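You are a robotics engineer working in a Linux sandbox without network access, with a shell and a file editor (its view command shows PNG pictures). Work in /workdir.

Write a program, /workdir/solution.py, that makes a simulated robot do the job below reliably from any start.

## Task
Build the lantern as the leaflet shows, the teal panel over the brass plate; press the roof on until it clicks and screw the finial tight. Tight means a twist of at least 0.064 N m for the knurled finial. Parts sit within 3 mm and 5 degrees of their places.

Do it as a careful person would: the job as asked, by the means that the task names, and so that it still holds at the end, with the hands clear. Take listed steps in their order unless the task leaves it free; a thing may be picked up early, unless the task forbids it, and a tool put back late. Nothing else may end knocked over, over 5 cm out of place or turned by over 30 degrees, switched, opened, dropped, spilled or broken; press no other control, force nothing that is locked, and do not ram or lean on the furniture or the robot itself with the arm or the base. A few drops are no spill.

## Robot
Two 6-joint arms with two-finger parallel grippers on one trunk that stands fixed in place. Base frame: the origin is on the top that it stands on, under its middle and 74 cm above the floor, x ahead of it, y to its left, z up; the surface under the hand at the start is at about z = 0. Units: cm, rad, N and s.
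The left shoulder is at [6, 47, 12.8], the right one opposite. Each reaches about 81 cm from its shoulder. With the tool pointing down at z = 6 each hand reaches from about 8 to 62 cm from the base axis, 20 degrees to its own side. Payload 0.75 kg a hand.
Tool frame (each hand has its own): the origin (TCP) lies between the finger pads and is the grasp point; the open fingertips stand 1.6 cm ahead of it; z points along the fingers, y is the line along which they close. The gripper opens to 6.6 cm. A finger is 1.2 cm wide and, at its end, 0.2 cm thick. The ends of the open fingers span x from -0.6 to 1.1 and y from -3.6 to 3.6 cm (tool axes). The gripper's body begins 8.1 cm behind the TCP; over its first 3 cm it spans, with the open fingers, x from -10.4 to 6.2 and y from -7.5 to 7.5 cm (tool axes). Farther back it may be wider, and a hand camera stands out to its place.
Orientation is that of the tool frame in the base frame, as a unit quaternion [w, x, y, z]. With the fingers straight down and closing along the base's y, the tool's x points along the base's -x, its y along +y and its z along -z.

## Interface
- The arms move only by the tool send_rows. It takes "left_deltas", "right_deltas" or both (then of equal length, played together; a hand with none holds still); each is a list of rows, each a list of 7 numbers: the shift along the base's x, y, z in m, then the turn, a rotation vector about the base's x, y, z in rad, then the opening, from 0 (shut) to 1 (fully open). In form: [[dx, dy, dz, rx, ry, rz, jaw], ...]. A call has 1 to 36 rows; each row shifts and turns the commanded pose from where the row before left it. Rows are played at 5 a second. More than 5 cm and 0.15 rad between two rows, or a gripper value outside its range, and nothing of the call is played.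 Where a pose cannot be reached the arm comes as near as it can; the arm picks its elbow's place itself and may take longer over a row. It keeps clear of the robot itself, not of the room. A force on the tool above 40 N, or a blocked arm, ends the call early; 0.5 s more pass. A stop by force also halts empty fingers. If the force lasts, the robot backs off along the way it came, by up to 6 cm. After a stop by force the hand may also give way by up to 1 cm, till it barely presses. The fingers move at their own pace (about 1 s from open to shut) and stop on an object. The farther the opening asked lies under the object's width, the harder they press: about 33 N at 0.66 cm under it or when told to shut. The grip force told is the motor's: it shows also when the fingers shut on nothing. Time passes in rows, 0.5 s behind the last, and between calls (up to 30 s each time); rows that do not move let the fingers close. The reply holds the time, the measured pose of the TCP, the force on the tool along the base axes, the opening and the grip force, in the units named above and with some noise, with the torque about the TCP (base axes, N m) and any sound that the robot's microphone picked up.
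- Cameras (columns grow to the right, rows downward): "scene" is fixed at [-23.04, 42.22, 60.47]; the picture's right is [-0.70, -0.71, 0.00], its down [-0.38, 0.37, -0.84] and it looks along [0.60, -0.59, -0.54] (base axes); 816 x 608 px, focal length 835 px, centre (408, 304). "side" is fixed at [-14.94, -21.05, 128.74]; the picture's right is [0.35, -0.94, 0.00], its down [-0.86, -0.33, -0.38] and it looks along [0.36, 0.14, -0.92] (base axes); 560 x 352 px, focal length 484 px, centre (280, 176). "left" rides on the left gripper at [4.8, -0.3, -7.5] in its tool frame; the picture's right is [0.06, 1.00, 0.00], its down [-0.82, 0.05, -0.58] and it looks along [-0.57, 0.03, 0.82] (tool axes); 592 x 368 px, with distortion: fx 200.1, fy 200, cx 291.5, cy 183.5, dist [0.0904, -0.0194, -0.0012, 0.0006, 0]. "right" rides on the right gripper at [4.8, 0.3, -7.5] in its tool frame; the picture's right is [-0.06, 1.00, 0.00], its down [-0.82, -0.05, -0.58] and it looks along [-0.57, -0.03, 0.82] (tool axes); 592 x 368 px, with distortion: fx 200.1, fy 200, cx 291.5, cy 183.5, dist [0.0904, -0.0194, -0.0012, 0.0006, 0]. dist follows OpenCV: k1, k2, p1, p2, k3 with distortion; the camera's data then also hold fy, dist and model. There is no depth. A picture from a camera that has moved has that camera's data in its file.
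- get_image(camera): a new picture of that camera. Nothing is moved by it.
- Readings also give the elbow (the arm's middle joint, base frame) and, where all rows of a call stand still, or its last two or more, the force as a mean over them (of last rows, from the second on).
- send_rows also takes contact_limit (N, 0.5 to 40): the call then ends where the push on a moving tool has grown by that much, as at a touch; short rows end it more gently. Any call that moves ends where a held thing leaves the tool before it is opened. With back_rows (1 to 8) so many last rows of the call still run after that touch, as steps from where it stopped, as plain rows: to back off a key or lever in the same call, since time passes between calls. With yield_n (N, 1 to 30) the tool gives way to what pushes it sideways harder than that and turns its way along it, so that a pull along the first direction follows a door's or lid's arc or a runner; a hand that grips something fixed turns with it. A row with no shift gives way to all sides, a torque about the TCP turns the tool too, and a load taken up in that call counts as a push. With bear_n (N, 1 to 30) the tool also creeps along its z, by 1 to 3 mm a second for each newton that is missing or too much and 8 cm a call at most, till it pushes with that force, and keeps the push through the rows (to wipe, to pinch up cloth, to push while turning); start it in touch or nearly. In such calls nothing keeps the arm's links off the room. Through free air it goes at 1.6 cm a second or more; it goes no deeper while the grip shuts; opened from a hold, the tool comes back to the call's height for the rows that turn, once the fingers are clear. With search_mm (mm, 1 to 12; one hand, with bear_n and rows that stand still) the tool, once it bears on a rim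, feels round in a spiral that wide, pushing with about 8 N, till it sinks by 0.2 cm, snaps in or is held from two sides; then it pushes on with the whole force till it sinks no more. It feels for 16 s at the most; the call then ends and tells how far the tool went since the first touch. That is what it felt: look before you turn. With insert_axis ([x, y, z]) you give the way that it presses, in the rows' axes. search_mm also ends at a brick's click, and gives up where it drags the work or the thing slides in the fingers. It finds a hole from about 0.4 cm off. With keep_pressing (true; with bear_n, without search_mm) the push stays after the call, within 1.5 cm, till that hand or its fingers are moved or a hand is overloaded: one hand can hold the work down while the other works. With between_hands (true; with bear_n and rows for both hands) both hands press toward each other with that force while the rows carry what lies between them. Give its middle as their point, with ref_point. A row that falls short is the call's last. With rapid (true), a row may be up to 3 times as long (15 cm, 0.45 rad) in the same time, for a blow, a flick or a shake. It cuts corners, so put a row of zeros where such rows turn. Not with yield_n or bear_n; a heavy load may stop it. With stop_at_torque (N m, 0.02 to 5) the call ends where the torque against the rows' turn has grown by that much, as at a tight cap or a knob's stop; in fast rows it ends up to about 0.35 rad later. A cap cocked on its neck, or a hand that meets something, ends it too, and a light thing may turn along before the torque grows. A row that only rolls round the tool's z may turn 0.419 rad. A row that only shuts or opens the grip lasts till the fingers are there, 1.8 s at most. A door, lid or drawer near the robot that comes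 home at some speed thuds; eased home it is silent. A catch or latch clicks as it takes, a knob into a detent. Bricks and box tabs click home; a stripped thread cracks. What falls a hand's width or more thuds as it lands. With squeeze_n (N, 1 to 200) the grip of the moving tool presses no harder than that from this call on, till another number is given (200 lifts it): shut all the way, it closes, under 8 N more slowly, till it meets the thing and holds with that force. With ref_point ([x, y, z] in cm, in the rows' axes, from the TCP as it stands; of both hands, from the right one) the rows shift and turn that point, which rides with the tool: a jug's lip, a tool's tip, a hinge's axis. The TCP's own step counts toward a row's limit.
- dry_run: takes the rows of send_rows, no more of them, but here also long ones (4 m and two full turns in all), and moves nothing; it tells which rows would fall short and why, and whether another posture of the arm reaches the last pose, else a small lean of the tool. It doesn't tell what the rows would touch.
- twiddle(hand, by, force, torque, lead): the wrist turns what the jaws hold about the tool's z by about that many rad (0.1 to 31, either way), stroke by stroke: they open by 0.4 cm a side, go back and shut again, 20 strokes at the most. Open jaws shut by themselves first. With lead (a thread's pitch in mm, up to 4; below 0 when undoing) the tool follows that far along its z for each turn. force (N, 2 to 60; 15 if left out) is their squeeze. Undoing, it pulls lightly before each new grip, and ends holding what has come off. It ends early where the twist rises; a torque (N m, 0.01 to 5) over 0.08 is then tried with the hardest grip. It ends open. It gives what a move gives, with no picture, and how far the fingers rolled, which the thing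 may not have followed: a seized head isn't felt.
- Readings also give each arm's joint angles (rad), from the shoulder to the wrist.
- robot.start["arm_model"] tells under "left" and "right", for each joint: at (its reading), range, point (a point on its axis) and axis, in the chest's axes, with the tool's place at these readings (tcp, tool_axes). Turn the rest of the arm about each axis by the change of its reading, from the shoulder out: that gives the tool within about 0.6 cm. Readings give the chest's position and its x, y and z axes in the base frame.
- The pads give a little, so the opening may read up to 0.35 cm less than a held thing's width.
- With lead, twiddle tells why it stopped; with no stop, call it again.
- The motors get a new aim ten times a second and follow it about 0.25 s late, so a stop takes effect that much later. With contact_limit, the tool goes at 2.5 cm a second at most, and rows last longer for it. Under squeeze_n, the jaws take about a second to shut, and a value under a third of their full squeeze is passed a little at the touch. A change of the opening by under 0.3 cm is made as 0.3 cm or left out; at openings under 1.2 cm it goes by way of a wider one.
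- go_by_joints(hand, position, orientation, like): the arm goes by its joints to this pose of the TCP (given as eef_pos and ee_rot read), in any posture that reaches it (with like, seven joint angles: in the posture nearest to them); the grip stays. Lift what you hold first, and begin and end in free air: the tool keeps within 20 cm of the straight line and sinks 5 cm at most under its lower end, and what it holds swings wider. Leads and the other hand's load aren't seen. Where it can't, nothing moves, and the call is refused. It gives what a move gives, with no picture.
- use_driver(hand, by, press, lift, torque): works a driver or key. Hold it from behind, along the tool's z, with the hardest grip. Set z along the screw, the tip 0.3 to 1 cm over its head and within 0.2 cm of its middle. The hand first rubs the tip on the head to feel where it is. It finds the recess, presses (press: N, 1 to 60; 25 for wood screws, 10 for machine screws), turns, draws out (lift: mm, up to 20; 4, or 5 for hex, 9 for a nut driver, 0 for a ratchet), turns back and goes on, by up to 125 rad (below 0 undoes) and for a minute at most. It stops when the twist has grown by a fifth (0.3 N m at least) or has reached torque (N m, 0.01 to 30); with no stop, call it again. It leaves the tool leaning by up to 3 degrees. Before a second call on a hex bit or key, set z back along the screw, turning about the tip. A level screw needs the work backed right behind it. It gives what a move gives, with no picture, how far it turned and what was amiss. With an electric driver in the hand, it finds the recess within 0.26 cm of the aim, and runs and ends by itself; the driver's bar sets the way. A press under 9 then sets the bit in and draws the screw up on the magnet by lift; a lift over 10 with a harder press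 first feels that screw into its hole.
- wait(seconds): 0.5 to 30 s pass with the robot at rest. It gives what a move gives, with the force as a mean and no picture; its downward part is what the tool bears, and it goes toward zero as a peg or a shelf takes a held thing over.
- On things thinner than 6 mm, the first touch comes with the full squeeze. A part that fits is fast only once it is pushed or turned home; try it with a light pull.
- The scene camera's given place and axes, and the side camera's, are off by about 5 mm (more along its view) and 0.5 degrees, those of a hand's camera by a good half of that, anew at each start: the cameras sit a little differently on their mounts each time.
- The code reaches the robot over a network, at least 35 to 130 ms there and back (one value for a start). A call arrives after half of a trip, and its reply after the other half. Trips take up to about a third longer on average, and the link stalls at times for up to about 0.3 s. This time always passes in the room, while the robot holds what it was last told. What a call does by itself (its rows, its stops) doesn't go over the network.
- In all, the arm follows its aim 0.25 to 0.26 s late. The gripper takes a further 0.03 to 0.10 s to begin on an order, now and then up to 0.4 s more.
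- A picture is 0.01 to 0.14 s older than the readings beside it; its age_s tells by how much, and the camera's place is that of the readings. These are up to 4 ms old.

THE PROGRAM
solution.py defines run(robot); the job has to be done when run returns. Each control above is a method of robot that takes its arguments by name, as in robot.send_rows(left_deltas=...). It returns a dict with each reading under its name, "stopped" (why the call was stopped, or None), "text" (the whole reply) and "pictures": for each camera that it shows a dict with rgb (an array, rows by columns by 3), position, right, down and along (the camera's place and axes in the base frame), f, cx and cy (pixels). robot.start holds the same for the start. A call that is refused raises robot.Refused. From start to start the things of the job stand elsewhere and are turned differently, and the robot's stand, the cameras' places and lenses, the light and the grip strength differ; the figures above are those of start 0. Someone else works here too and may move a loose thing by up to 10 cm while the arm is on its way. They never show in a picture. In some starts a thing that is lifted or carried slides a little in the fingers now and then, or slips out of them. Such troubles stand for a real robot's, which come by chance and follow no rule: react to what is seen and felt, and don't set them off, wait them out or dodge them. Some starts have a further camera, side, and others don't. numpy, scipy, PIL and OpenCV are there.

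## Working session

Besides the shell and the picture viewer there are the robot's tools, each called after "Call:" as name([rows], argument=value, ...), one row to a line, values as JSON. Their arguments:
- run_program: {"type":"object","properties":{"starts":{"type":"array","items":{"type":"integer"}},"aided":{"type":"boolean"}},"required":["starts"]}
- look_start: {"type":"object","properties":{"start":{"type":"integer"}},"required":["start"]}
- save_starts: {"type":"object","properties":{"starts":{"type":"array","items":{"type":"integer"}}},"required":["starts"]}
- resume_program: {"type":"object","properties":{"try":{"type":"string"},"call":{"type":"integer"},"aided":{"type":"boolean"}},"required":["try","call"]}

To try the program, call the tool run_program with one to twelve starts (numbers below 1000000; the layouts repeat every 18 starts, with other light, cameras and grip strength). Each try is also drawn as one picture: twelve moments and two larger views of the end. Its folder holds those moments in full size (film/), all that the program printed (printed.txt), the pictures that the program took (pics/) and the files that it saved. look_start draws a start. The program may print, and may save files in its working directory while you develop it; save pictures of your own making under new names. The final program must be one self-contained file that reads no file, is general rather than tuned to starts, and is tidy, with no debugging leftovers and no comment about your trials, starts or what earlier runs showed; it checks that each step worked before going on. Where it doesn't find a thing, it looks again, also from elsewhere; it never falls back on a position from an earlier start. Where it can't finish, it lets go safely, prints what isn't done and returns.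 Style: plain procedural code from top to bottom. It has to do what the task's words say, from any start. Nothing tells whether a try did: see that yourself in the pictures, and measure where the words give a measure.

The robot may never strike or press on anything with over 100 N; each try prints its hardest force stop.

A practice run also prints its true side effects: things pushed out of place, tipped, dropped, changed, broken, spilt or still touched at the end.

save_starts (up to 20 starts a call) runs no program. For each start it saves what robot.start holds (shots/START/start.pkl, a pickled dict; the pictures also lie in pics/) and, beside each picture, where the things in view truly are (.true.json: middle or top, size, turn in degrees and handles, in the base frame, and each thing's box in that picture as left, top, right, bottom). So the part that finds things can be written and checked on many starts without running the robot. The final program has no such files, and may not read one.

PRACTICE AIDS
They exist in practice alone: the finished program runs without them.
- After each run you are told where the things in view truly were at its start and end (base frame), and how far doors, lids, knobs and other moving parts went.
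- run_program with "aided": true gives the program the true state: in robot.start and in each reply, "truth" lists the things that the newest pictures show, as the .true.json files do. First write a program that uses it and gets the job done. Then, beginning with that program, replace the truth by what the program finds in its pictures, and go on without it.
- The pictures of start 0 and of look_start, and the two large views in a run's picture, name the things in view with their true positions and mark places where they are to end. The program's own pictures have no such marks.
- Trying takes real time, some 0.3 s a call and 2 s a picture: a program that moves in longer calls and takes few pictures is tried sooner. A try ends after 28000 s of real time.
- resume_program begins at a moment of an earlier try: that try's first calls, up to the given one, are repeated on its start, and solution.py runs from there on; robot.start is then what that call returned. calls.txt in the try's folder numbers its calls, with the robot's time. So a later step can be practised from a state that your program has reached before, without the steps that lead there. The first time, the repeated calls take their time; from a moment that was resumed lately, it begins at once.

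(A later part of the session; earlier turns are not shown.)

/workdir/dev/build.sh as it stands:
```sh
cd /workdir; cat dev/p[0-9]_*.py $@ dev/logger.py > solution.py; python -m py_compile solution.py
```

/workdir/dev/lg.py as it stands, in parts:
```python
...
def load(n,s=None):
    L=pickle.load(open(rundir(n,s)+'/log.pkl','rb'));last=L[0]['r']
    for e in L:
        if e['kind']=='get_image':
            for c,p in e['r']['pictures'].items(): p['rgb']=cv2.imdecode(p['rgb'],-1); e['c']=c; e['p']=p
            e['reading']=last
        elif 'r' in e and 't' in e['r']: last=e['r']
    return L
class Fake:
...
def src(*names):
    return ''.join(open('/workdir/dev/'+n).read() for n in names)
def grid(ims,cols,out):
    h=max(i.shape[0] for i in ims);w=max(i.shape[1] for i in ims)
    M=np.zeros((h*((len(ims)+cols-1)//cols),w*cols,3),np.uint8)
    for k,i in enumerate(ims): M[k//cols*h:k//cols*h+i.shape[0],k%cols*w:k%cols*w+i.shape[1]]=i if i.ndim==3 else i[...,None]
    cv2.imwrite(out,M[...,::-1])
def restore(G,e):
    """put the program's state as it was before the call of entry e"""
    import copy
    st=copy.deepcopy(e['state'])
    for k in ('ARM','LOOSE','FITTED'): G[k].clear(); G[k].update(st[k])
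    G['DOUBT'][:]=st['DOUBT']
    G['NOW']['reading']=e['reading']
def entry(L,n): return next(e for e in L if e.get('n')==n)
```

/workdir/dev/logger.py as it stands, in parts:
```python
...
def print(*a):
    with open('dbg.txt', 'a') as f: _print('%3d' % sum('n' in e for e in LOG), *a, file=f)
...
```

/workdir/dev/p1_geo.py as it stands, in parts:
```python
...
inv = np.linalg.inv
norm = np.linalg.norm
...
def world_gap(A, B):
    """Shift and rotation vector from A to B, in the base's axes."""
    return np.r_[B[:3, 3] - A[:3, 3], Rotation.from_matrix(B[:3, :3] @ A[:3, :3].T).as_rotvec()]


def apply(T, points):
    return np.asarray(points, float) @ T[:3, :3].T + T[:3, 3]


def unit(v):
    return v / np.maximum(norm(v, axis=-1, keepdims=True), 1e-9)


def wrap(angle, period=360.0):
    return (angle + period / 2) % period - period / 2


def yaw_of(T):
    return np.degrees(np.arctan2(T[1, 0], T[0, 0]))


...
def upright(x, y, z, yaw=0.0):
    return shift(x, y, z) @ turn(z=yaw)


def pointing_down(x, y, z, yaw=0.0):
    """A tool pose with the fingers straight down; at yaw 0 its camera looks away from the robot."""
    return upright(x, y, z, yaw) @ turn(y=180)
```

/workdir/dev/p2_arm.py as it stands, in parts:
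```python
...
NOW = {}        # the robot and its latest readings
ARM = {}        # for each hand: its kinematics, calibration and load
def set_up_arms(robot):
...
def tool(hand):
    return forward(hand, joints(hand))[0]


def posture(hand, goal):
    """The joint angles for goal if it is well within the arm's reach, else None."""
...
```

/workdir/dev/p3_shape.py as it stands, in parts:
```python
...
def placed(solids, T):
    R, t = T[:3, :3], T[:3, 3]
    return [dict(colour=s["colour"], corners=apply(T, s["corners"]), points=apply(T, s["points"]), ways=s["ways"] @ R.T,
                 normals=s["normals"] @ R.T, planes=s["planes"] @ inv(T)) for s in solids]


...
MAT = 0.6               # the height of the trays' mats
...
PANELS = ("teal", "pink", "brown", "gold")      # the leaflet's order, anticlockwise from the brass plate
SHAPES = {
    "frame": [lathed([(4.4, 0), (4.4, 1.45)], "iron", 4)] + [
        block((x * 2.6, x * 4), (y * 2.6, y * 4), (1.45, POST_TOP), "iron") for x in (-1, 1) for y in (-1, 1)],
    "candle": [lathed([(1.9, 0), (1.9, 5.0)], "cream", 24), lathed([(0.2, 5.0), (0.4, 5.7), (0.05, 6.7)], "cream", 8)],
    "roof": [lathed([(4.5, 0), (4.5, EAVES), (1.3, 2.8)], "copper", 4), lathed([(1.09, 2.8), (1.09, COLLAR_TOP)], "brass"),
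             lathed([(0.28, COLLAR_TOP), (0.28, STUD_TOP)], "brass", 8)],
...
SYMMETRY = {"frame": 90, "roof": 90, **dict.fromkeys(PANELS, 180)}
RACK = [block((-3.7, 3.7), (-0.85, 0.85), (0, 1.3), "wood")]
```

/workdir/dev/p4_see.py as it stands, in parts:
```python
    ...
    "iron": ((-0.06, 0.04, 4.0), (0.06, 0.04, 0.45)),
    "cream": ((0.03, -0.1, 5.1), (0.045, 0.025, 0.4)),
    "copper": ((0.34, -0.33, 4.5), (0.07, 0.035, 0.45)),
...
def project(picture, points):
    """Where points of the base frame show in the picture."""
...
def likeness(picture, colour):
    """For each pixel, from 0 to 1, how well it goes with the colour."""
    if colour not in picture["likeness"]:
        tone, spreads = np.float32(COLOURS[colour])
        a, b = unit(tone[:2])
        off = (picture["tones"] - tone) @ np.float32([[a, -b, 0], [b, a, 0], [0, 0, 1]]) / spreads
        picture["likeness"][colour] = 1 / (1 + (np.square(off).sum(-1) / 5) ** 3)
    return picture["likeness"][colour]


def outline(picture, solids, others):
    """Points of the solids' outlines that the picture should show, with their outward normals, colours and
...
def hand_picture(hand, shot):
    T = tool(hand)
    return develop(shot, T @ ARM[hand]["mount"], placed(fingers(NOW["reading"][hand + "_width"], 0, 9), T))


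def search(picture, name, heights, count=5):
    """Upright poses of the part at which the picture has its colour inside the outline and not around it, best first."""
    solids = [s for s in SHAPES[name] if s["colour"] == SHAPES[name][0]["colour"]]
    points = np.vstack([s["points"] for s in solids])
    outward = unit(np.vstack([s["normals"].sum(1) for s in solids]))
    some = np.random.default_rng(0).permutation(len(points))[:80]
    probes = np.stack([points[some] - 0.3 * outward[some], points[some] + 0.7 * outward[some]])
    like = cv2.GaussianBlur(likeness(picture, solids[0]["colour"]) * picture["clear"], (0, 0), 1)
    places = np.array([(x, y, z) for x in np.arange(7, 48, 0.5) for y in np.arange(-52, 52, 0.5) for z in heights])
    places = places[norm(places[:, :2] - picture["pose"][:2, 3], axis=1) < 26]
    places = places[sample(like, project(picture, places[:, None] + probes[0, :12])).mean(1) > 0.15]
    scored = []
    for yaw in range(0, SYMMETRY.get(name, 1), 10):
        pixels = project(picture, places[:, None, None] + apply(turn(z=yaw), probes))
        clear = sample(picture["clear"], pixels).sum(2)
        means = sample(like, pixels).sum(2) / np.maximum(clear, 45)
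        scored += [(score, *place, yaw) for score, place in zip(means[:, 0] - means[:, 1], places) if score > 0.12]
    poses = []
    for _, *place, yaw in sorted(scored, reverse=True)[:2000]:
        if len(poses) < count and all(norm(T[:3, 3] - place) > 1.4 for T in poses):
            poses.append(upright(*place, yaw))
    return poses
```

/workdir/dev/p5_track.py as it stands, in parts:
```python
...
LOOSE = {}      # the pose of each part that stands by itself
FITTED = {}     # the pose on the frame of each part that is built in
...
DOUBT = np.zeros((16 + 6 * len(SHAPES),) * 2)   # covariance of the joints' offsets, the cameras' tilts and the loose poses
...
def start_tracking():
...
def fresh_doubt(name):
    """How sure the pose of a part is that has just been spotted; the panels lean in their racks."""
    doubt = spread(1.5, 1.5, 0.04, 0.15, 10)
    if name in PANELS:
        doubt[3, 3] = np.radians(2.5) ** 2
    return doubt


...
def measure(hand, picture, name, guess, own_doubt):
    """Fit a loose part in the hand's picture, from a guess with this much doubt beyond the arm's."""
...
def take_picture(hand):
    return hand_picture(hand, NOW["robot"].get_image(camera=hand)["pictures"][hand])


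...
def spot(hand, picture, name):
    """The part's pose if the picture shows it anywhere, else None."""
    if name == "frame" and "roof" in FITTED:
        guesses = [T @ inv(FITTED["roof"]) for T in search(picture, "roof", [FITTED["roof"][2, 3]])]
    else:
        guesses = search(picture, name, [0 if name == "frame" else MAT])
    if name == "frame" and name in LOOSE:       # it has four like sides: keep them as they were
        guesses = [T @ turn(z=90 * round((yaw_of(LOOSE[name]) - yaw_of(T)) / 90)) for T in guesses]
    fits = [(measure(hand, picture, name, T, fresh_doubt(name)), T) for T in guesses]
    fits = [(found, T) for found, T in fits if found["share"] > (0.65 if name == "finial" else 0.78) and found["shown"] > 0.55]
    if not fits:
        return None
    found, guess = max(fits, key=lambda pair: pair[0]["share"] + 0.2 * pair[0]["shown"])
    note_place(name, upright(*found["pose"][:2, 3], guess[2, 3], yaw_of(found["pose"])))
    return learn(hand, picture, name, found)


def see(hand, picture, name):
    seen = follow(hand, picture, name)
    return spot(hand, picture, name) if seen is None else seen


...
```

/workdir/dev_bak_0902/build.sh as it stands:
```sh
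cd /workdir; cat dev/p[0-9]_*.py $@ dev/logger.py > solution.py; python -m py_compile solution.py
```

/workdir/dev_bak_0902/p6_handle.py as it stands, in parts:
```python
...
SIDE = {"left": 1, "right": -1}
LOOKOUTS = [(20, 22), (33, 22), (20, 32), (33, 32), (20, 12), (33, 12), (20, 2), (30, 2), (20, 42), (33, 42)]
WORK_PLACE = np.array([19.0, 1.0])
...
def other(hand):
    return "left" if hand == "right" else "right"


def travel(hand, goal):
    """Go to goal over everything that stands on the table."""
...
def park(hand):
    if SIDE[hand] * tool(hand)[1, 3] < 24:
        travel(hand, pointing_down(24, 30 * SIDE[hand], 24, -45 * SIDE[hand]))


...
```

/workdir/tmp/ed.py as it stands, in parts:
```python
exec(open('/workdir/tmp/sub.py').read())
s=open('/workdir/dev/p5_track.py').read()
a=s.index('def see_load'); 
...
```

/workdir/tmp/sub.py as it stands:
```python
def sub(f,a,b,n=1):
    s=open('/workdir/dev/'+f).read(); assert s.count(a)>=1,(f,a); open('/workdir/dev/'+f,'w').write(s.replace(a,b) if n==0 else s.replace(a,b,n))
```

```bash
cd /workdir && cat > tmp/t1.py <<'E'
import json,glob,numpy as np
np.set_printoptions(precision=1,suppress=True,linewidth=200)
for s in range(18):
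    T={}
    for f in glob.glob(f'shots/{s}/**/*.true.json',recursive=True):
        d=json.load(open(f))
        for t in (d if isinstance(d,list) else d.get('things',[])): T[t['name']]=t
    out=[]
    for n,parts in (('panel tray',['pink lantern panel']),('lantern tray',['battery candle'])):
        t=T[n];a=np.radians(t['yaw']);R=np.array([[np.cos(a),-np.sin(a)],[np.sin(a),np.cos(a)]])
        C=np.array([[x,y] for x in(-12.5,12.5) for y in(-12.5,12.5)])@R.T+t['centre'][:2]
        c=C[np.argsort(np.linalg.norm(C,axis=1))[0]]
        out.append((c,t['size'][:2],(np.array(T[parts[0]]['centre'][:2])-t['centre'][:2])@R))
    print(s,T['lantern frame']['centre'][:2],*[x for o in out for x in o],[n for n in T if not any(k in n for k in('lantern','tray','candle','finial'))])
E
python tmp/t1.py
```

```text
0 [26.9, -8.7] [20.1  6.3] [25.0, 25.0] [-0.  -7.7] [ 19.6 -22.5] [25.0, 25.0] [-6.  -5.4] ['pink t-shirt']
1 [29.9, -2.0] [20.3 12.9] [25.0, 25.0] [-0.  -7.6] [ 21.6 -12.3] [25.0, 25.0] [-6.  -5.5] ['pink t-shirt']
2 [28.4, -5.2] [23.1  7.2] [25.0, 25.0] [-0.  -7.6] [ 20.8 -23.2] [25.0, 25.0] [-6.  -5.6] ['pink t-shirt']
3 [32.4, 1.4] [21.6 12.1] [25.0, 25.0] [-0.  -7.7] [ 23.1 -10.5] [25.0, 25.0] [-6.  -5.5] ['pink t-shirt']
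4 [26.0, 0.7] [22.6 10.7] [25.0, 25.0] [ 0.  -7.7] [ 20.9 -15.5] [25.0, 25.0] [-6.1 -5.4] ['pink t-shirt']
5 [30.5, 0.4] [19.5 14.1] [25.0, 25.0] [-0.1 -7.7] [ 19.3 -12.5] [25.0, 25.0] [-6.  -5.4] ['pink t-shirt']
6 [34.2, -6.3] [20.2  8. ] [25.0, 25.0] [-0.  -7.6] [ 19.7 -20.1] [25.0, 25.0] [-5.9 -5.6] ['pink t-shirt']
7 [26.7, 2.6] [22.7 13.8] [25.0, 25.0] [-0.  -7.6] [22.  -9.1] [25.0, 25.0] [-5.9 -5.4] ['pink t-shirt']
8 [34.1, 4.1] [22.1 17.2] [25.0, 25.0] [-0.1 -7.7] [ 19.3 -12.9] [25.0, 25.0] [-6.1 -5.5] ['pink t-shirt']
9 [26.4, -7.3] [20.5 12.4] [25.0, 25.0] [-0.  -7.6] [ 20.3 -22.3] [25.0, 25.0] [-6.  -5.5] []
10 [34.9, -9.0] [21.   5.9] [25.0, 25.0] [-0.1 -7.6] [ 19.4 -20.8] [25.0, 25.0] [-6.  -5.6] ['pink t-shirt']
11 [34.3, -5.1] [22.9  7.9] [25.0, 25.0] [-0.1 -7.7] [ 19.5 -19.2] [25.0, 25.0] [-6.  -5.5] []
12 [27.4, -4.4] [21.8 11.6] [25.0, 25.0] [-0.1 -7.6] [ 20.3 -16.8] [25.0, 25.0] [-5.9 -5.5] ['pink t-shirt']
13 [27.1, 4.7] [23.3 11.9] [25.0, 25.0] [ 0.  -7.6] [20.6 -8.5] [25.0, 25.0] [-6.  -5.5] []
14 [32.9, -5.5] [21.1  4.3] [25.0, 25.0] [ 0.  -7.6] [ 17.9 -21.7] [25.0, 25.0] [-6.  -5.5] []
15 [26.7, 2.4] [21.8 11.7] [25.0, 25.0] [ 0.  -7.6] [20.1 -6.5] [25.0, 25.0] [-6.  -5.5] []
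16 [30.1, -1.8] [22.9  9. ] [25.0, 25.0] [-0.  -7.7] [ 19.8 -16.8] [25.0, 25.0] [-6.  -5.5] ['pink t-shirt']
17 [33.1, -3.1] [21.  10.8] [25.0, 25.0] [-0.  -7.7] [ 21.3 -17.3] [25.0, 25.0] [-6.  -5.5] ['pink t-shirt']
```

```bash
cd /workdir
cat > tmp/t2.py <<'E'
import sys; sys.path.insert(0,'dev')
from lg import *
exec(src('p1_geo.py','p2_arm.py'))
L=load(26,15); set_up_arms(Fake(L[0]['r']))
for z in (2,7,13,17,21,24,28):
    row=[]
    for r in (14,18,22,26,30,34,50,52,54,56):
        q=posture('right',pointing_down(6+r*.7071,-47+r*.7071,z,45))
        row.append('  --  ' if q is None else '%6.2f'%q[1 if r<40 else 2])
    print(z,*row)
E
python tmp/t2.py; python - <<'E'
import sys; sys.path.insert(0,'/workdir/dev')
from lg import *
L=load(26,12)
print([(e['n'],e['c'][0],np.round(e['reading'][e['c']+'_eef_pos'][:2]).tolist()) for e in L if e['kind']=='get_image' and e['n']>140])
print([(e['n'],e['c'][0],e['where'][-4:-2]) for e in L if e['kind']=='get_image' and 70<e['n']<86])
E
```

```text
2  -0.46  -0.30  -0.16  -0.04   0.07   0.17   1.35   1.22   1.08   0.91
7  -0.62  -0.45  -0.30  -0.17  -0.04   0.08   1.28   1.14   0.99   0.81
13  -0.72  -0.56  -0.41  -0.27  -0.14  -0.01   1.14   1.00   0.82   0.57
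17  -0.74  -0.59  -0.44  -0.31  -0.17  -0.04   1.02   0.85   0.63   --  
21  -0.74  -0.60  -0.46  -0.32  -0.19  -0.06   0.85   0.63   --     --  
24  -0.73  -0.59  -0.46  -0.33  -0.20  -0.06   0.66   --     --     --  
28  -0.70  -0.57  -0.44  -0.31  -0.18  -0.05   --     --     --     --  
[(142, 'l', [20.0, 22.0]), (144, 'l', [33.0, 22.0]), (146, 'l', [20.0, 32.0]), (148, 'l', [33.0, 32.0]), (150, 'l', [20.0, 12.0]), (152, 'l', [33.0, 12.0]), (154, 'l', [20.0, 2.0]), (156, 'l', [30.0, 2.0]), (158, 'l', [20.0, 42.0]), (160, 'l', [33.0, 42.0]), (162, 'r', [20.0, -22.0]), (164, 'r', [32.0, -22.0]), (166, 'r', [20.0, -32.0]), (168, 'r', [32.0, -32.0]), (170, 'r', [20.0, -12.0]), (172, 'r', [32.0, -12.0]), (174, 'r', [20.0, -2.0]), (176, 'r', [29.0, -2.0]), (178, 'r', [20.0, -42.0]), (180, 'r', [32.0, -42.0])]
[(71, 'r', ['build_in', 'fit_candle']), (74, 'l', ['take', 'find']), (76, 'l', ['build_in', 'take']), (78, 'l', ['take', 'find']), (80, 'l', ['build_in', 'take']), (82, 'l', ['build_in', 'take'])]
```

```bash
cd /workdir && cat > tmp/t3.py <<'E'
import sys; sys.path.insert(0,'/workdir/dev')
from lg import *
exec(src('p1_geo.py','p2_arm.py','p3_shape.py','p4_see.py','p5_track.py','p6_handle.py'))
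run,s,name=int(sys.argv[1]),sys.argv[2],sys.argv[3]
L=load(run,s); set_up_arms(Fake(L[0]['r']))
ims=[]
for n in map(int,sys.argv[4:]):
    e=entry(L,n); restore(globals(),e); h=e['c']; P=hand_picture(h,e['p'])
    G=search(P,name,[0 if name=='frame' else MAT])
    for T in G:
        f=measure(h,P,name,T,fresh_doubt(name)); print(n,T[:2,3],round(yaw_of(T)),'->',f['pose'][:3,3],round(yaw_of(f['pose'])),'share %.2f shown %.2f'%(f['share'],f['shown']))
    ims+=[e['p']['rgb'],(likeness(P,SHAPES[name][0]['colour'])*255).astype(np.uint8)]
grid(ims,2,'tmp/a.png')
E
python tmp/t3.py 26 12 brown 144 148
```

```text
144 [39. 27.] 10 -> [38.43 26.81  0.6 ] 19 share 0.26 shown 0.68
144 [40.5 23. ] 150 -> [40.46 22.95  0.6 ] 145 share 0.19 shown 0.68
144 [40.5 27.5] 110 -> [41.08 27.82  0.6 ] 93 share 0.61 shown 0.39
144 [44.  27.5] 0 -> [43.85 27.55  0.6 ] -3 share 0.15 shown 0.68
144 [39.5 24. ] 140 -> [39.38 24.22  0.6 ] 135 share 0.33 shown 0.68
148 [39.5 26. ] 70 -> [39.65 25.54  0.6 ] 63 share 0.63 shown 0.31
```

View /workdir/tmp/a.png

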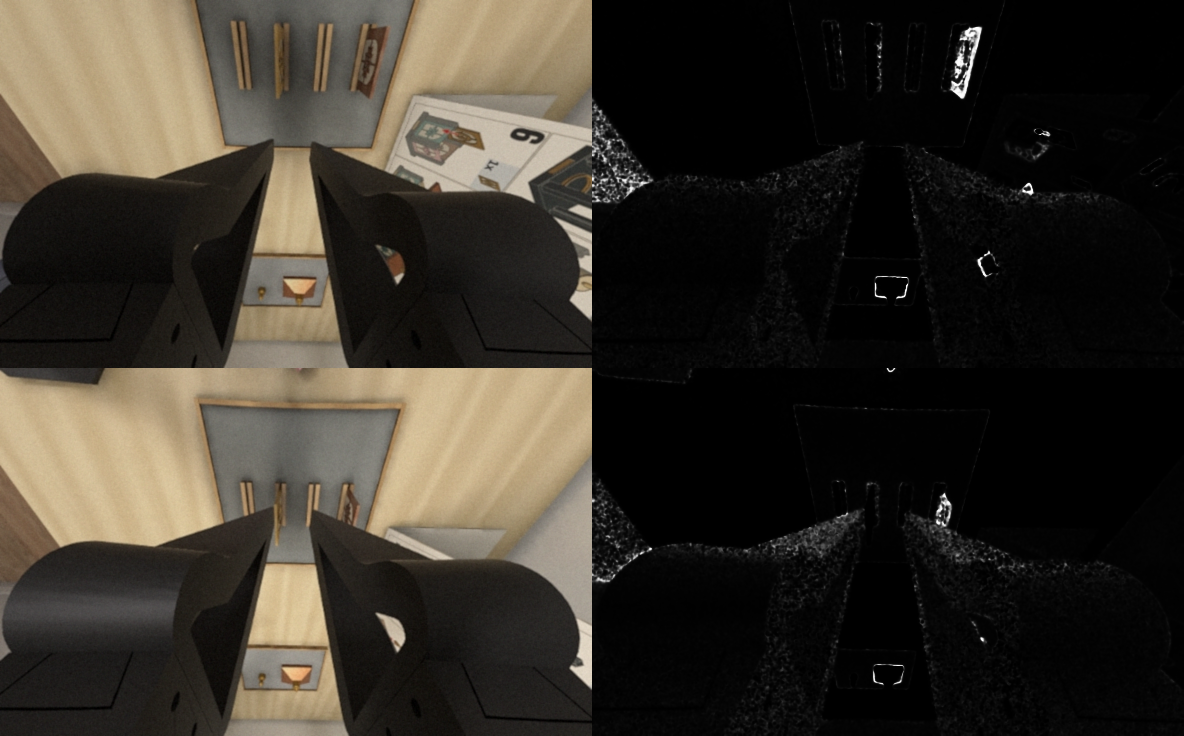

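```bash
cd /workdir && nproc && cat > tmp/t4.py <<'E'
# offline test of spot() on all lookout pictures
import sys,os; os.environ['OMP_NUM_THREADS']=os.environ['OPENBLAS_NUM_THREADS']='1'; sys.path.insert(0,'/workdir/dev')
from lg import *
from multiprocessing import Pool
import collections
exec(src('p1_geo.py','p2_arm.py','p3_shape.py','p4_see.py','p5_track.py','p6_handle.py'))
KEY = dict(frame='lantern frame', candle='battery candle', roof='lantern roof', finial='knurled finial', **{n: n + ' lantern panel' for n in PANELS})
def job(d):
    cv2.setNumThreads(1)
    run,s=int(d[-1].split('_')[0]),d[-1].split('start')[1]
    try: L=load(run,s)
    except Exception: return []
    if 'arm_model' not in L[0]['r']: return []
    set_up_arms(Fake(L[0]['r'])); out=[]
    for e in L:
        if e['kind']!='get_image' or 'look_around' not in e.get('where',[]) or 'truth' not in e['r'] or 'state' not in e: continue
        if e['state']['DOUBT'].shape!=DOUBT.shape or e['state']['ARM'][e['c']]['load']: continue
        h=e['c']; TR={t['name']:t for t in e['r']['truth']}
        restore(globals(),e); P0=hand_picture(h,e['p'])
        for name in NAMES:
            restore(globals(),e); P=dict(P0)
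            if name in FITTED or (name=='frame' and FITTED): continue
            LOOSE.pop(name,None); t=TR.get(KEY[name]); vis=0
            if t:
                if t['tilt']>4: continue
                T=upright(*t['centre'][:2],0 if name=='frame' else MAT,t['yaw'])
                vis=outline(P,placed(SHAPES[name],T),placed(RACK,T) if name in PANELS else [])[4]*(norm(T[:2,3]-P['pose'][:2,3])<25)
            seen=spot(h,P,name)
            if seen is None: res='miss' if vis>0.62 else None
            else:
                ok=t and norm(seen[:2,3]-t['centre'][:2])<1.5 and abs(wrap(yaw_of(seen)-t['yaw'],SYMMETRY.get(name,1)))<8
                res='ok' if ok else 'WRONG'
            if res: out.append((name,res,run,int(s),e['n']))
    return out
NAMES=sys.argv[2:] or list(SHAPES)
if __name__=='__main__':
    D=[d.split('/') for d in sorted(glob.glob('/workdir/runs/*')) if int(d.split('/')[-1][:3])>=int(sys.argv[1])]
    R=sum(Pool().map(job,D,1),[])
    for n in NAMES:
        c=collections.Counter(r[1] for r in R if r[0]==n); print(n,dict(c),'wrong',[r[2:] for r in R if r[0]==n and r[1]=='WRONG'][:6],'miss',[r[2:] for r in R if r[0]==n and r[1]=='miss'][-6:])
E
time python tmp/t4.py 12
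```

```text
2
frame {'ok': 4, 'miss': 2} wrong [] miss [(26, 12, 3), (26, 12, 5)]
candle {'ok': 18, 'miss': 12} wrong [] miss [(26, 14, 33), (26, 14, 35), (26, 14, 39), (26, 14, 52), (26, 15, 3), (26, 15, 5)]
roof {'ok': 26} wrong [] miss []
finial {'ok': 25, 'WRONG': 8} wrong [(14, 3, 157), (23, 1, 22), (23, 1, 26), (23, 4, 22), (24, 1, 24), (26, 14, 35)] miss []
teal {'ok': 11, 'WRONG': 1} wrong [(26, 12, 74)] miss []
pink {'ok': 8, 'miss': 7} wrong [] miss [(14, 3, 70), (26, 11, 58), (26, 12, 78), (26, 13, 42), (26, 14, 5), (26, 14, 21)]
brown {'ok': 7, 'miss': 8} wrong [] miss [(26, 12, 74), (26, 12, 78), (26, 12, 142), (26, 12, 144), (26, 12, 146), (26, 13, 42)]
gold {'ok': 10, 'miss': 7, 'WRONG': 1} wrong [(26, 12, 158)] miss [(26, 12, 74), (26, 12, 78), (26, 12, 144), (26, 12, 160), (26, 14, 5), (26, 14, 23)]
real	1m1.138s
user	1m54.954s
sys	0m1.875s
```

```bash
cd /workdir && cat > tmp/t5.py <<'E'
# show spot candidates: args name run:start:call ...
import sys; sys.path.insert(0,'/workdir/dev')
from lg import *
exec(src('p1_geo.py','p2_arm.py','p3_shape.py','p4_see.py','p5_track.py','p6_handle.py'))
KEY = dict(frame='lantern frame', candle='battery candle', roof='lantern roof', finial='knurled finial', **{n: n + ' lantern panel' for n in PANELS})
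ims=[]
for a in sys.argv[1:]:
    name,run,s,n=a.split(':'); L=load(int(run),s); set_up_arms(Fake(L[0]['r']))
    e=entry(L,int(n)); restore(globals(),e); h=e['c']; P=hand_picture(h,e['p']); LOOSE.pop(name,None)
    t=next((t for t in e['r']['truth'] if t['name']==KEY[name]),None)
    z=0 if name=='frame' else MAT
    G=search(P,name,[z]); F=[measure(h,P,name,T,fresh_doubt(name)) for T in G]
    txt=a+' '
    if t:
        T=upright(*t['centre'][:2],z,t['yaw']); ft=measure(h,P,name,T,fresh_doubt(name)); txt+='true %s %.2f/%.2f |'%(t['centre'][:2],ft['share'],ft['shown'])
    print(txt,*['(%.0f %.0f %d %.2f/%.2f)'%(*f['pose'][:2,3],yaw_of(f['pose']),f['share'],f['shown']) for f in F])
    f=max(F,key=lambda f:f['share']+.2*f['shown']) if F else ft
    for f in ([f] if not t or (f['share']>0.65 and f['shown']>.55) else [ft]):
        c=project(P,apply(f['pose'],SHAPES[name][0]['corners'].mean(0))); R=22 if name=='finial' else 90 if name=='frame' else 45; k=140/R
        M=np.float32([[k,0,140-c[0]*k],[0,k,140-c[1]*k]])
        im=cv2.warpAffine(e['p']['rgb'],M,(280,280),flags=cv2.INTER_CUBIC)
        if 'dev' in f:
            for p,tr_ in zip(project(P,f['dev'][0]),f['dev'][6]): cv2.circle(im,tuple(int(v) for v in (p-c)*k+140),1,(0,255,0) if tr_>.55 else (255,0,0),-1)
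        ims+=[im,cv2.warpAffine((likeness(P,SHAPES[name][0]['colour'])*255).astype(np.uint8),M,(280,280))]
grid(ims,6 if len(ims)>8 else 4,'tmp/a.png')
E
python tmp/t5.py candle:26:14:52 candle:26:15:3 candle:26:15:5 finial:14:3:157 finial:23:1:22 finial:26:14:35 teal:26:12:74 gold:26:12:158 frame:26:12:3 pink:26:11:58 pink:26:13:42 gold:26:12:74
```

```text
candle:26:14:52 true [26.1, -26.8] 0.78/1.00 | (26 -26 0 0.76/1.00) (26 -26 0 0.78/1.00) (17 -28 -1 0.21/0.85) (34 -17 0 0.14/0.78) (26 -26 0 0.78/1.00)
candle:26:15:3 true [27.1, -13.0] 0.49/0.85 | (28 -15 2 0.72/0.91) (28 -15 2 0.69/0.92) (31 -8 -2 0.42/0.84) (19 -28 0 0.23/0.73) (31 -8 0 0.45/0.83)
candle:26:15:5 true [27.1, -13.0] 0.39/1.00 | (28 -15 -2 0.75/1.00) (45 -17 1 0.18/0.80) (45 -18 0 0.17/1.00) (45 -19 0 0.16/1.00) (21 -2 -1 0.57/0.49)
finial:14:3:157 true [29.3, -26.1] 0.00/0.00 | (41 -17 1 1.00/1.00) (41 -17 1 1.00/1.00)
finial:23:1:22 true [28.8, -27.4] 1.00/1.00 | (28 -28 0 1.00/1.00) (40 -25 0 1.00/1.00) (40 -25 0 1.00/1.00) (40 -25 0 1.00/1.00)
finial:26:14:35 true [27.3, -35.7] 1.00/1.00 | (27 -36 0 1.00/1.00) (38 -31 0 1.00/1.00) (38 -31 0 1.00/1.00)
teal:26:12:74 true [36.5, 24.6] 0.39/0.70 | (38 29 1 0.00/0.70) (36 26 95 1.00/0.63) (39 24 179 0.43/0.70) (36 24 166 0.37/0.67) (38 29 12 0.33/0.48)
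gold:26:12:158 true [31.3, 24.4] 0.00/0.00 | (19 29 174 0.49/0.38) (14 37 114 0.41/0.36) (21 28 86 0.54/0.68) (18 48 140 0.05/0.63) (21 30 91 0.79/0.68)
frame:26:12:3 true [27.4, -4.4] 0.96/1.00 | (25 -30 88 0.33/0.38) (25 -30 90 0.41/0.39) (24 -30 83 0.27/0.45) (18 -24 7 0.07/0.89) (19 -31 7 0.00/0.33)
pink:26:11:58 true [27.7, 20.5] 0.98/0.69 | (27 19 114 0.30/0.70) (29 18 96 0.04/0.45) (30 23 173 0.10/0.68) (26 20 117 0.34/0.74) (27 21 64 0.29/0.77)
pink:26:13:42 true [26.4, 24.9] 0.91/0.69 | (24 24 152 0.27/0.74)
gold:26:12:74 true [31.2, 24.4] 0.44/0.69 | (31 28 94 0.61/0.39) (34 25 88 0.00/0.69) (34 28 91 0.00/0.40)
```

View /workdir/tmp/a.png

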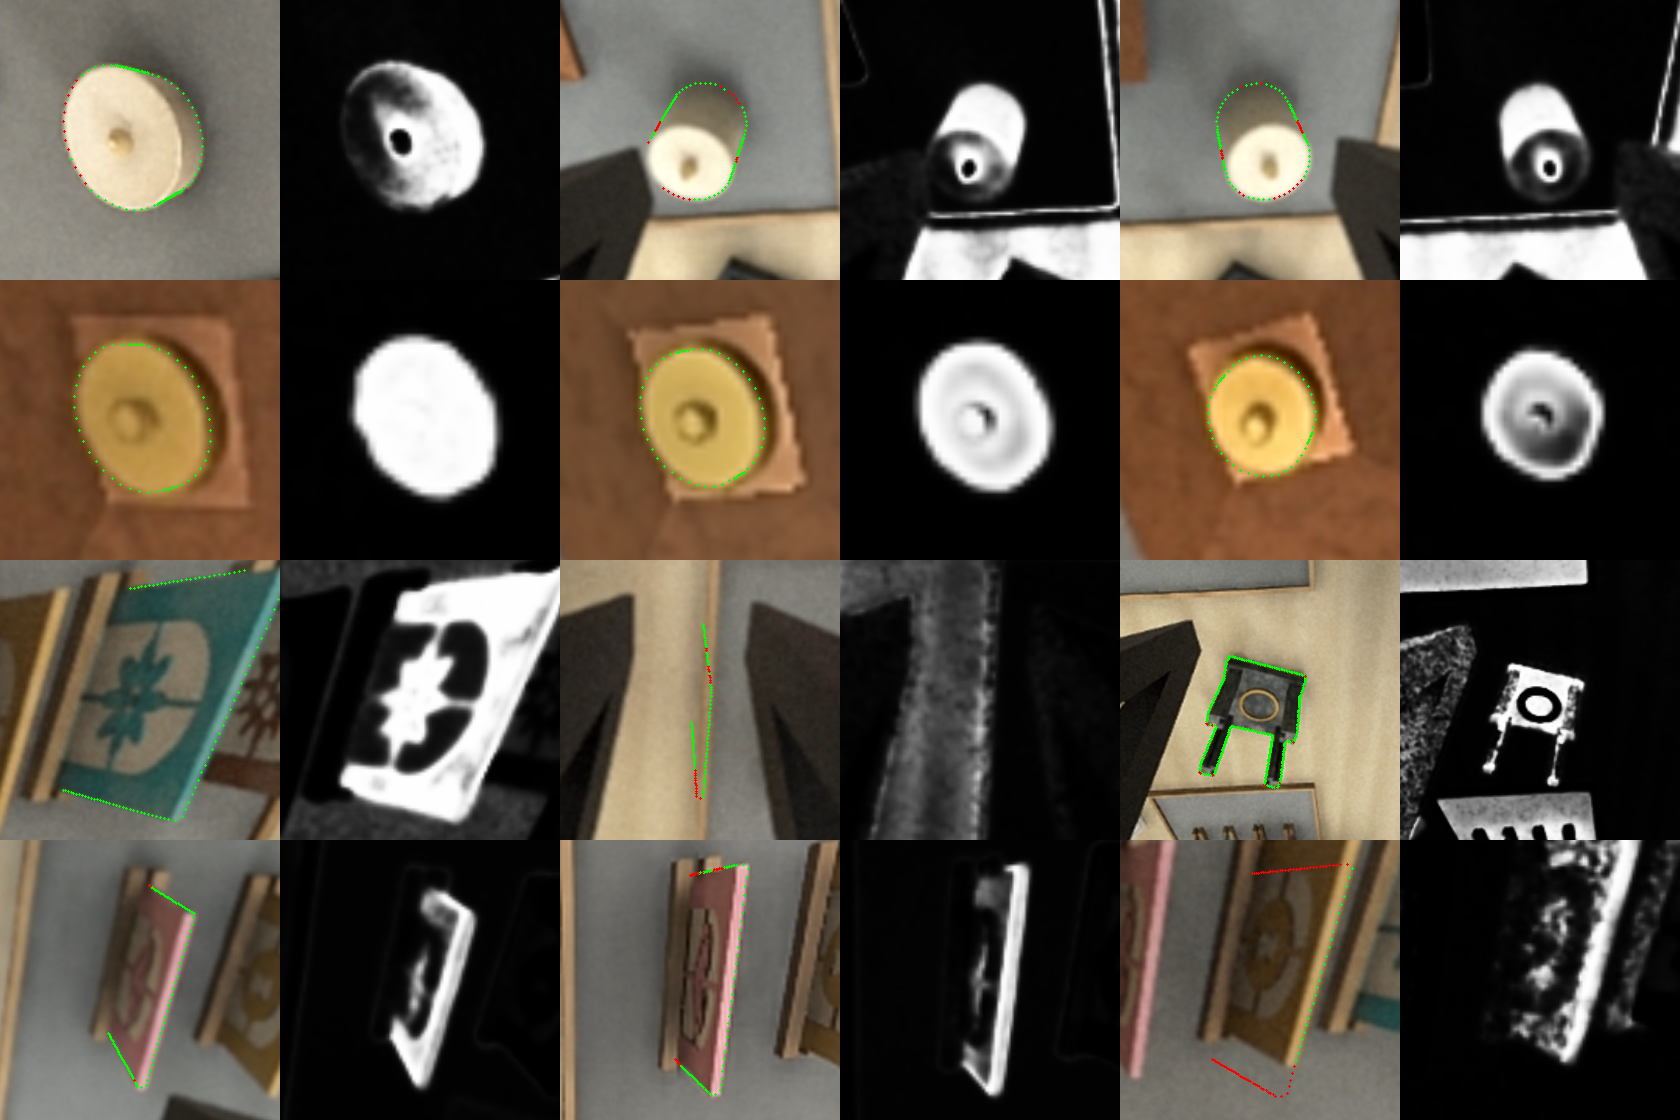

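```bash
cd /workdir && python - <<'E'
exec(open('tmp/sub.py').read())
sub('p4_see.py','''unit(np.vstack([s["normals"].sum(1) for s in solids]))''','''unit(np.vstack([s["normals"].sum(1) for s in solids]) * np.ptp(points, axis=0))''')
sub('p4_see.py','''    some = np.random.default_rng(0).permutation(len(points))[:80]''','''    some = np.random.default_rng(0).permutation(np.flatnonzero(points[:, 2] > (1.5 if name in PANELS else -1)))[:80]''')
sub('p4_see.py','''(0.045, 0.025, 0.4)''','''(0.045, 0.032, 0.5)''')
sub('p4_see.py','''        picture["likeness"][colour] = 1''','''        off[..., 1] /= 1 + 2 * np.clip((picture["lens"]["rgb"].max(-1) - 225.0) / 25, 0, 1)      # glare spoils the hue
        picture["likeness"][colour] = 1''')
sub('p5_track.py','''    fits = [(found, T) for found, T in fits if found["share"] > (0.65 if name == "finial" else 0.78) and found["shown"] > 0.55]
''','''    enough = 0.65 if name in ("finial", "candle") else 0.75
    fits = [(found, T) for found, T in fits if found["share"] > enough and found["shown"] > 0.55]
    if name in PANELS:      # edge-on, a panel looks like any strip of its colour
        fits = [(found, T) for found, T in fits if abs((inv(found["pose"]) @ picture["pose"])[1, 3]) > 2.5]
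''')
s=open('tmp/t4.py').read()
s=s.replace("<25)\n","<25)\n                if name in PANELS and abs((inv(T)@P['pose'])[1,3])<3.5: vis=0\n").replace("<1.5 and","<2.2 and")
s=s.replace("            LOOSE.pop(name,None);","            if name=='finial' and 'roof' not in FITTED and KEY['roof'] in TR: LOOSE['roof']=upright(*TR[KEY['roof']]['centre'][:2],MAT,TR[KEY['roof']]['yaw'])\n            LOOSE.pop(name,None);")
open('tmp/t4.py','w').write(s)
E
python tmp/t4.py 12
```

```text
frame {'ok': 4, 'miss': 2} wrong [] miss [(26, 12, 3), (26, 12, 5)]
candle {'ok': 30} wrong [] miss []
roof {'ok': 26} wrong [] miss []
finial {'ok': 30, 'WRONG': 1} wrong [(26, 15, 3)] miss []
teal {'ok': 11, 'miss': 1} wrong [] miss [(26, 14, 5)]
pink {'ok': 11, 'miss': 4} wrong [] miss [(14, 3, 70), (26, 12, 74), (26, 14, 21), (26, 14, 23)]
brown {'ok': 10, 'miss': 6, 'WRONG': 1} wrong [(26, 15, 5)] miss [(14, 3, 70), (26, 12, 74), (26, 12, 78), (26, 12, 142), (26, 12, 146), (26, 13, 42)]
gold {'ok': 11} wrong [] miss []
```

```bash
cd /workdir && python tmp/t5.py brown:26:15:5 brown:14:3:70 brown:26:12:142 brown:26:13:42 pink:14:3:70 pink:26:12:74 pink:26:14:21 teal:26:14:5 finial:26:15:3
```

```text
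brown:26:15:5 true [41.9, 23.9] 0.28/0.74 | (37 -27 0 0.71/0.70) (30 -25 10 0.00/0.69) (36 -20 0 0.77/0.68) (30 -24 4 0.00/0.69) (30 -19 -9 0.02/0.68)
brown:14:3:70 true [41.8, 23.9] 0.56/0.69 | (40 24 102 0.47/0.69) (42 24 82 0.37/0.75) (28 25 161 0.06/0.68) (25 23 67 0.25/0.69) (42 27 5 0.17/0.68)
brown:26:12:142 true [41.3, 24.7] 0.44/0.69 | (41 25 98 0.37/0.68) (23 6 36 0.15/0.13) (41 25 80 0.24/1.00) (24 3 167 0.15/0.10) (38 25 57 0.24/0.68)
brown:26:13:42 true [41.2, 27.0] 0.89/0.54 | (41 27 97 0.89/0.54) (42 27 91 0.26/0.82) (40 30 107 0.51/0.34) (43 27 46 0.31/0.64) (43 30 19 0.32/0.32)
pink:14:3:70 true [26.8, 24.5] 0.92/0.69 | (26 25 103 0.31/0.74)
pink:26:12:74 true [26.3, 24.3] 0.89/0.75 | (29 22 -1 0.19/0.68) (25 26 67 0.21/0.75) (28 28 170 0.12/0.68) (26 27 136 0.04/0.47) (25 25 120 0.28/0.75)
pink:26:14:21 true [26.8, 16.4] 0.90/0.68 | (24 15 4 0.30/0.68) (29 15 149 0.25/0.69) (25 18 144 0.28/0.74) (29 15 164 0.24/0.69) (29 12 153 0.25/0.69)
teal:26:14:5 true [37.0, 15.7] 0.92/0.68 | (40 17 156 0.82/0.32) (40 14 168 0.89/0.28) (39 12 169 0.67/0.26) (40 13 154 0.84/0.36) (35 13 25 0.41/0.68)
finial:26:15:3 true [26.6, -22.0] 0.09/1.00 | (41 -21 1 0.59/1.00) (28 -24 0 0.98/1.00) (41 -21 0 0.62/1.00)
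```

View /workdir/tmp/a.png

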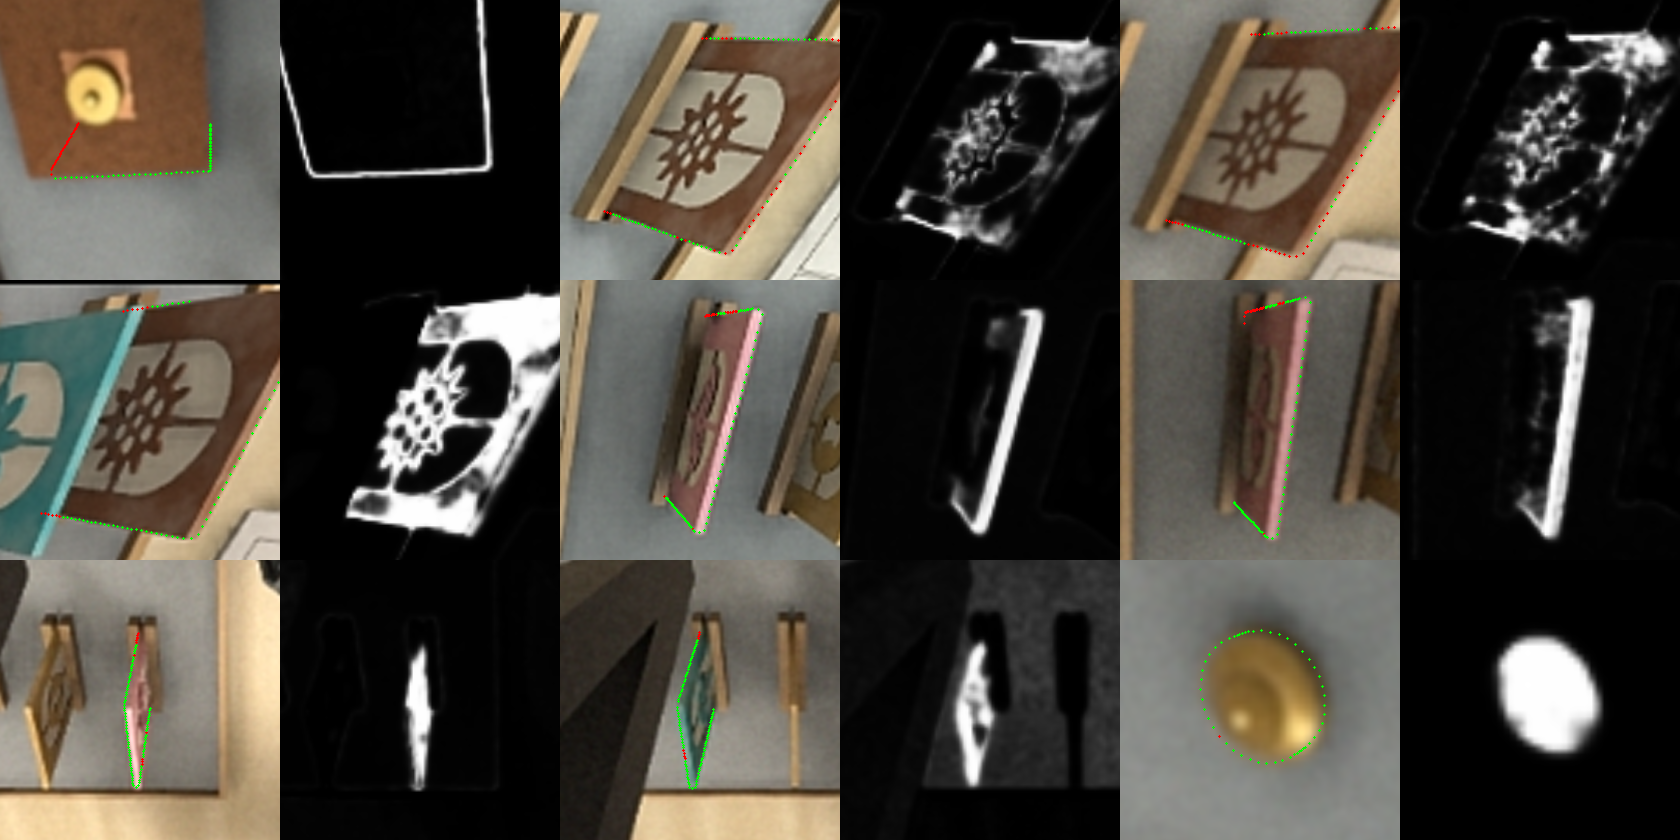

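```bash
cd /workdir && python - <<'E'
exec(open('tmp/sub.py').read())
sub('p6_handle.py','''LOOKOUTS = [(20, 22), (33, 22), (20, 32), (33, 32), (20, 12), (33, 12), (20, 2), (30, 2), (20, 42), (33, 42)]''','''LOOKOUTS = [(33, 24), (23, 21), (42, 24), (35, 33), (28, 13), (38, 14), (28, 3), (18, 3), (18, 12)]     # none folds the elbow back''')
sub('p6_handle.py','''pointing_down(24, 30 * SIDE[hand], 24, -45 * SIDE[hand])''','''pointing_down(33, 30 * SIDE[hand], 24, -60 * SIDE[hand])''')
E
cat > tmp/survey.py <<'E'
def look_around(hand, view):
    travel(hand, view); return take_picture(hand)
def run(robot):
    set_up_arms(robot); start_tracking()
    for hand in ARM:
        print(hand, see(hand, hand_picture(hand, robot.start["pictures"][hand]), "frame") is not None)
    for hand, idx in (("left", (0,1,2,3,4)), ("right", (0,3,4,6))):
        park(other(hand))
        for i in idx:
            x, y = LOOKOUTS[i]
            p = look_around(hand, pointing_down(x, y * SIDE[hand], 24, -90 * SIDE[hand]))
            for name in ("teal",) if hand == "left" else ("roof", "candle"):
                see(hand, p, name)
    if robot.start["left_eef_pos"][0] > 0 and 'x' not in NOW:
        for x in (15, 16, 17, 18):
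            T = pointing_down(x, 0, 15.7, 40)
            d = world_gap(tool("right"), T)
            rows = [[*(d[:3] / 100), *d[3:], 1.0]] + [[0, 0, 0, 0, 0, s * 0.5, 1.0] for s in [1] * 5 + [-1] * 10]
            rows = [[float(v) for v in r] for r in rows]
            try: print(x, NOW["robot"]._r.dry_run(right_deltas=rows)["text"])
            except Exception as e: print(x, e)
E
sh dev/build.sh tmp/survey.py
```

```text
(no output)
```

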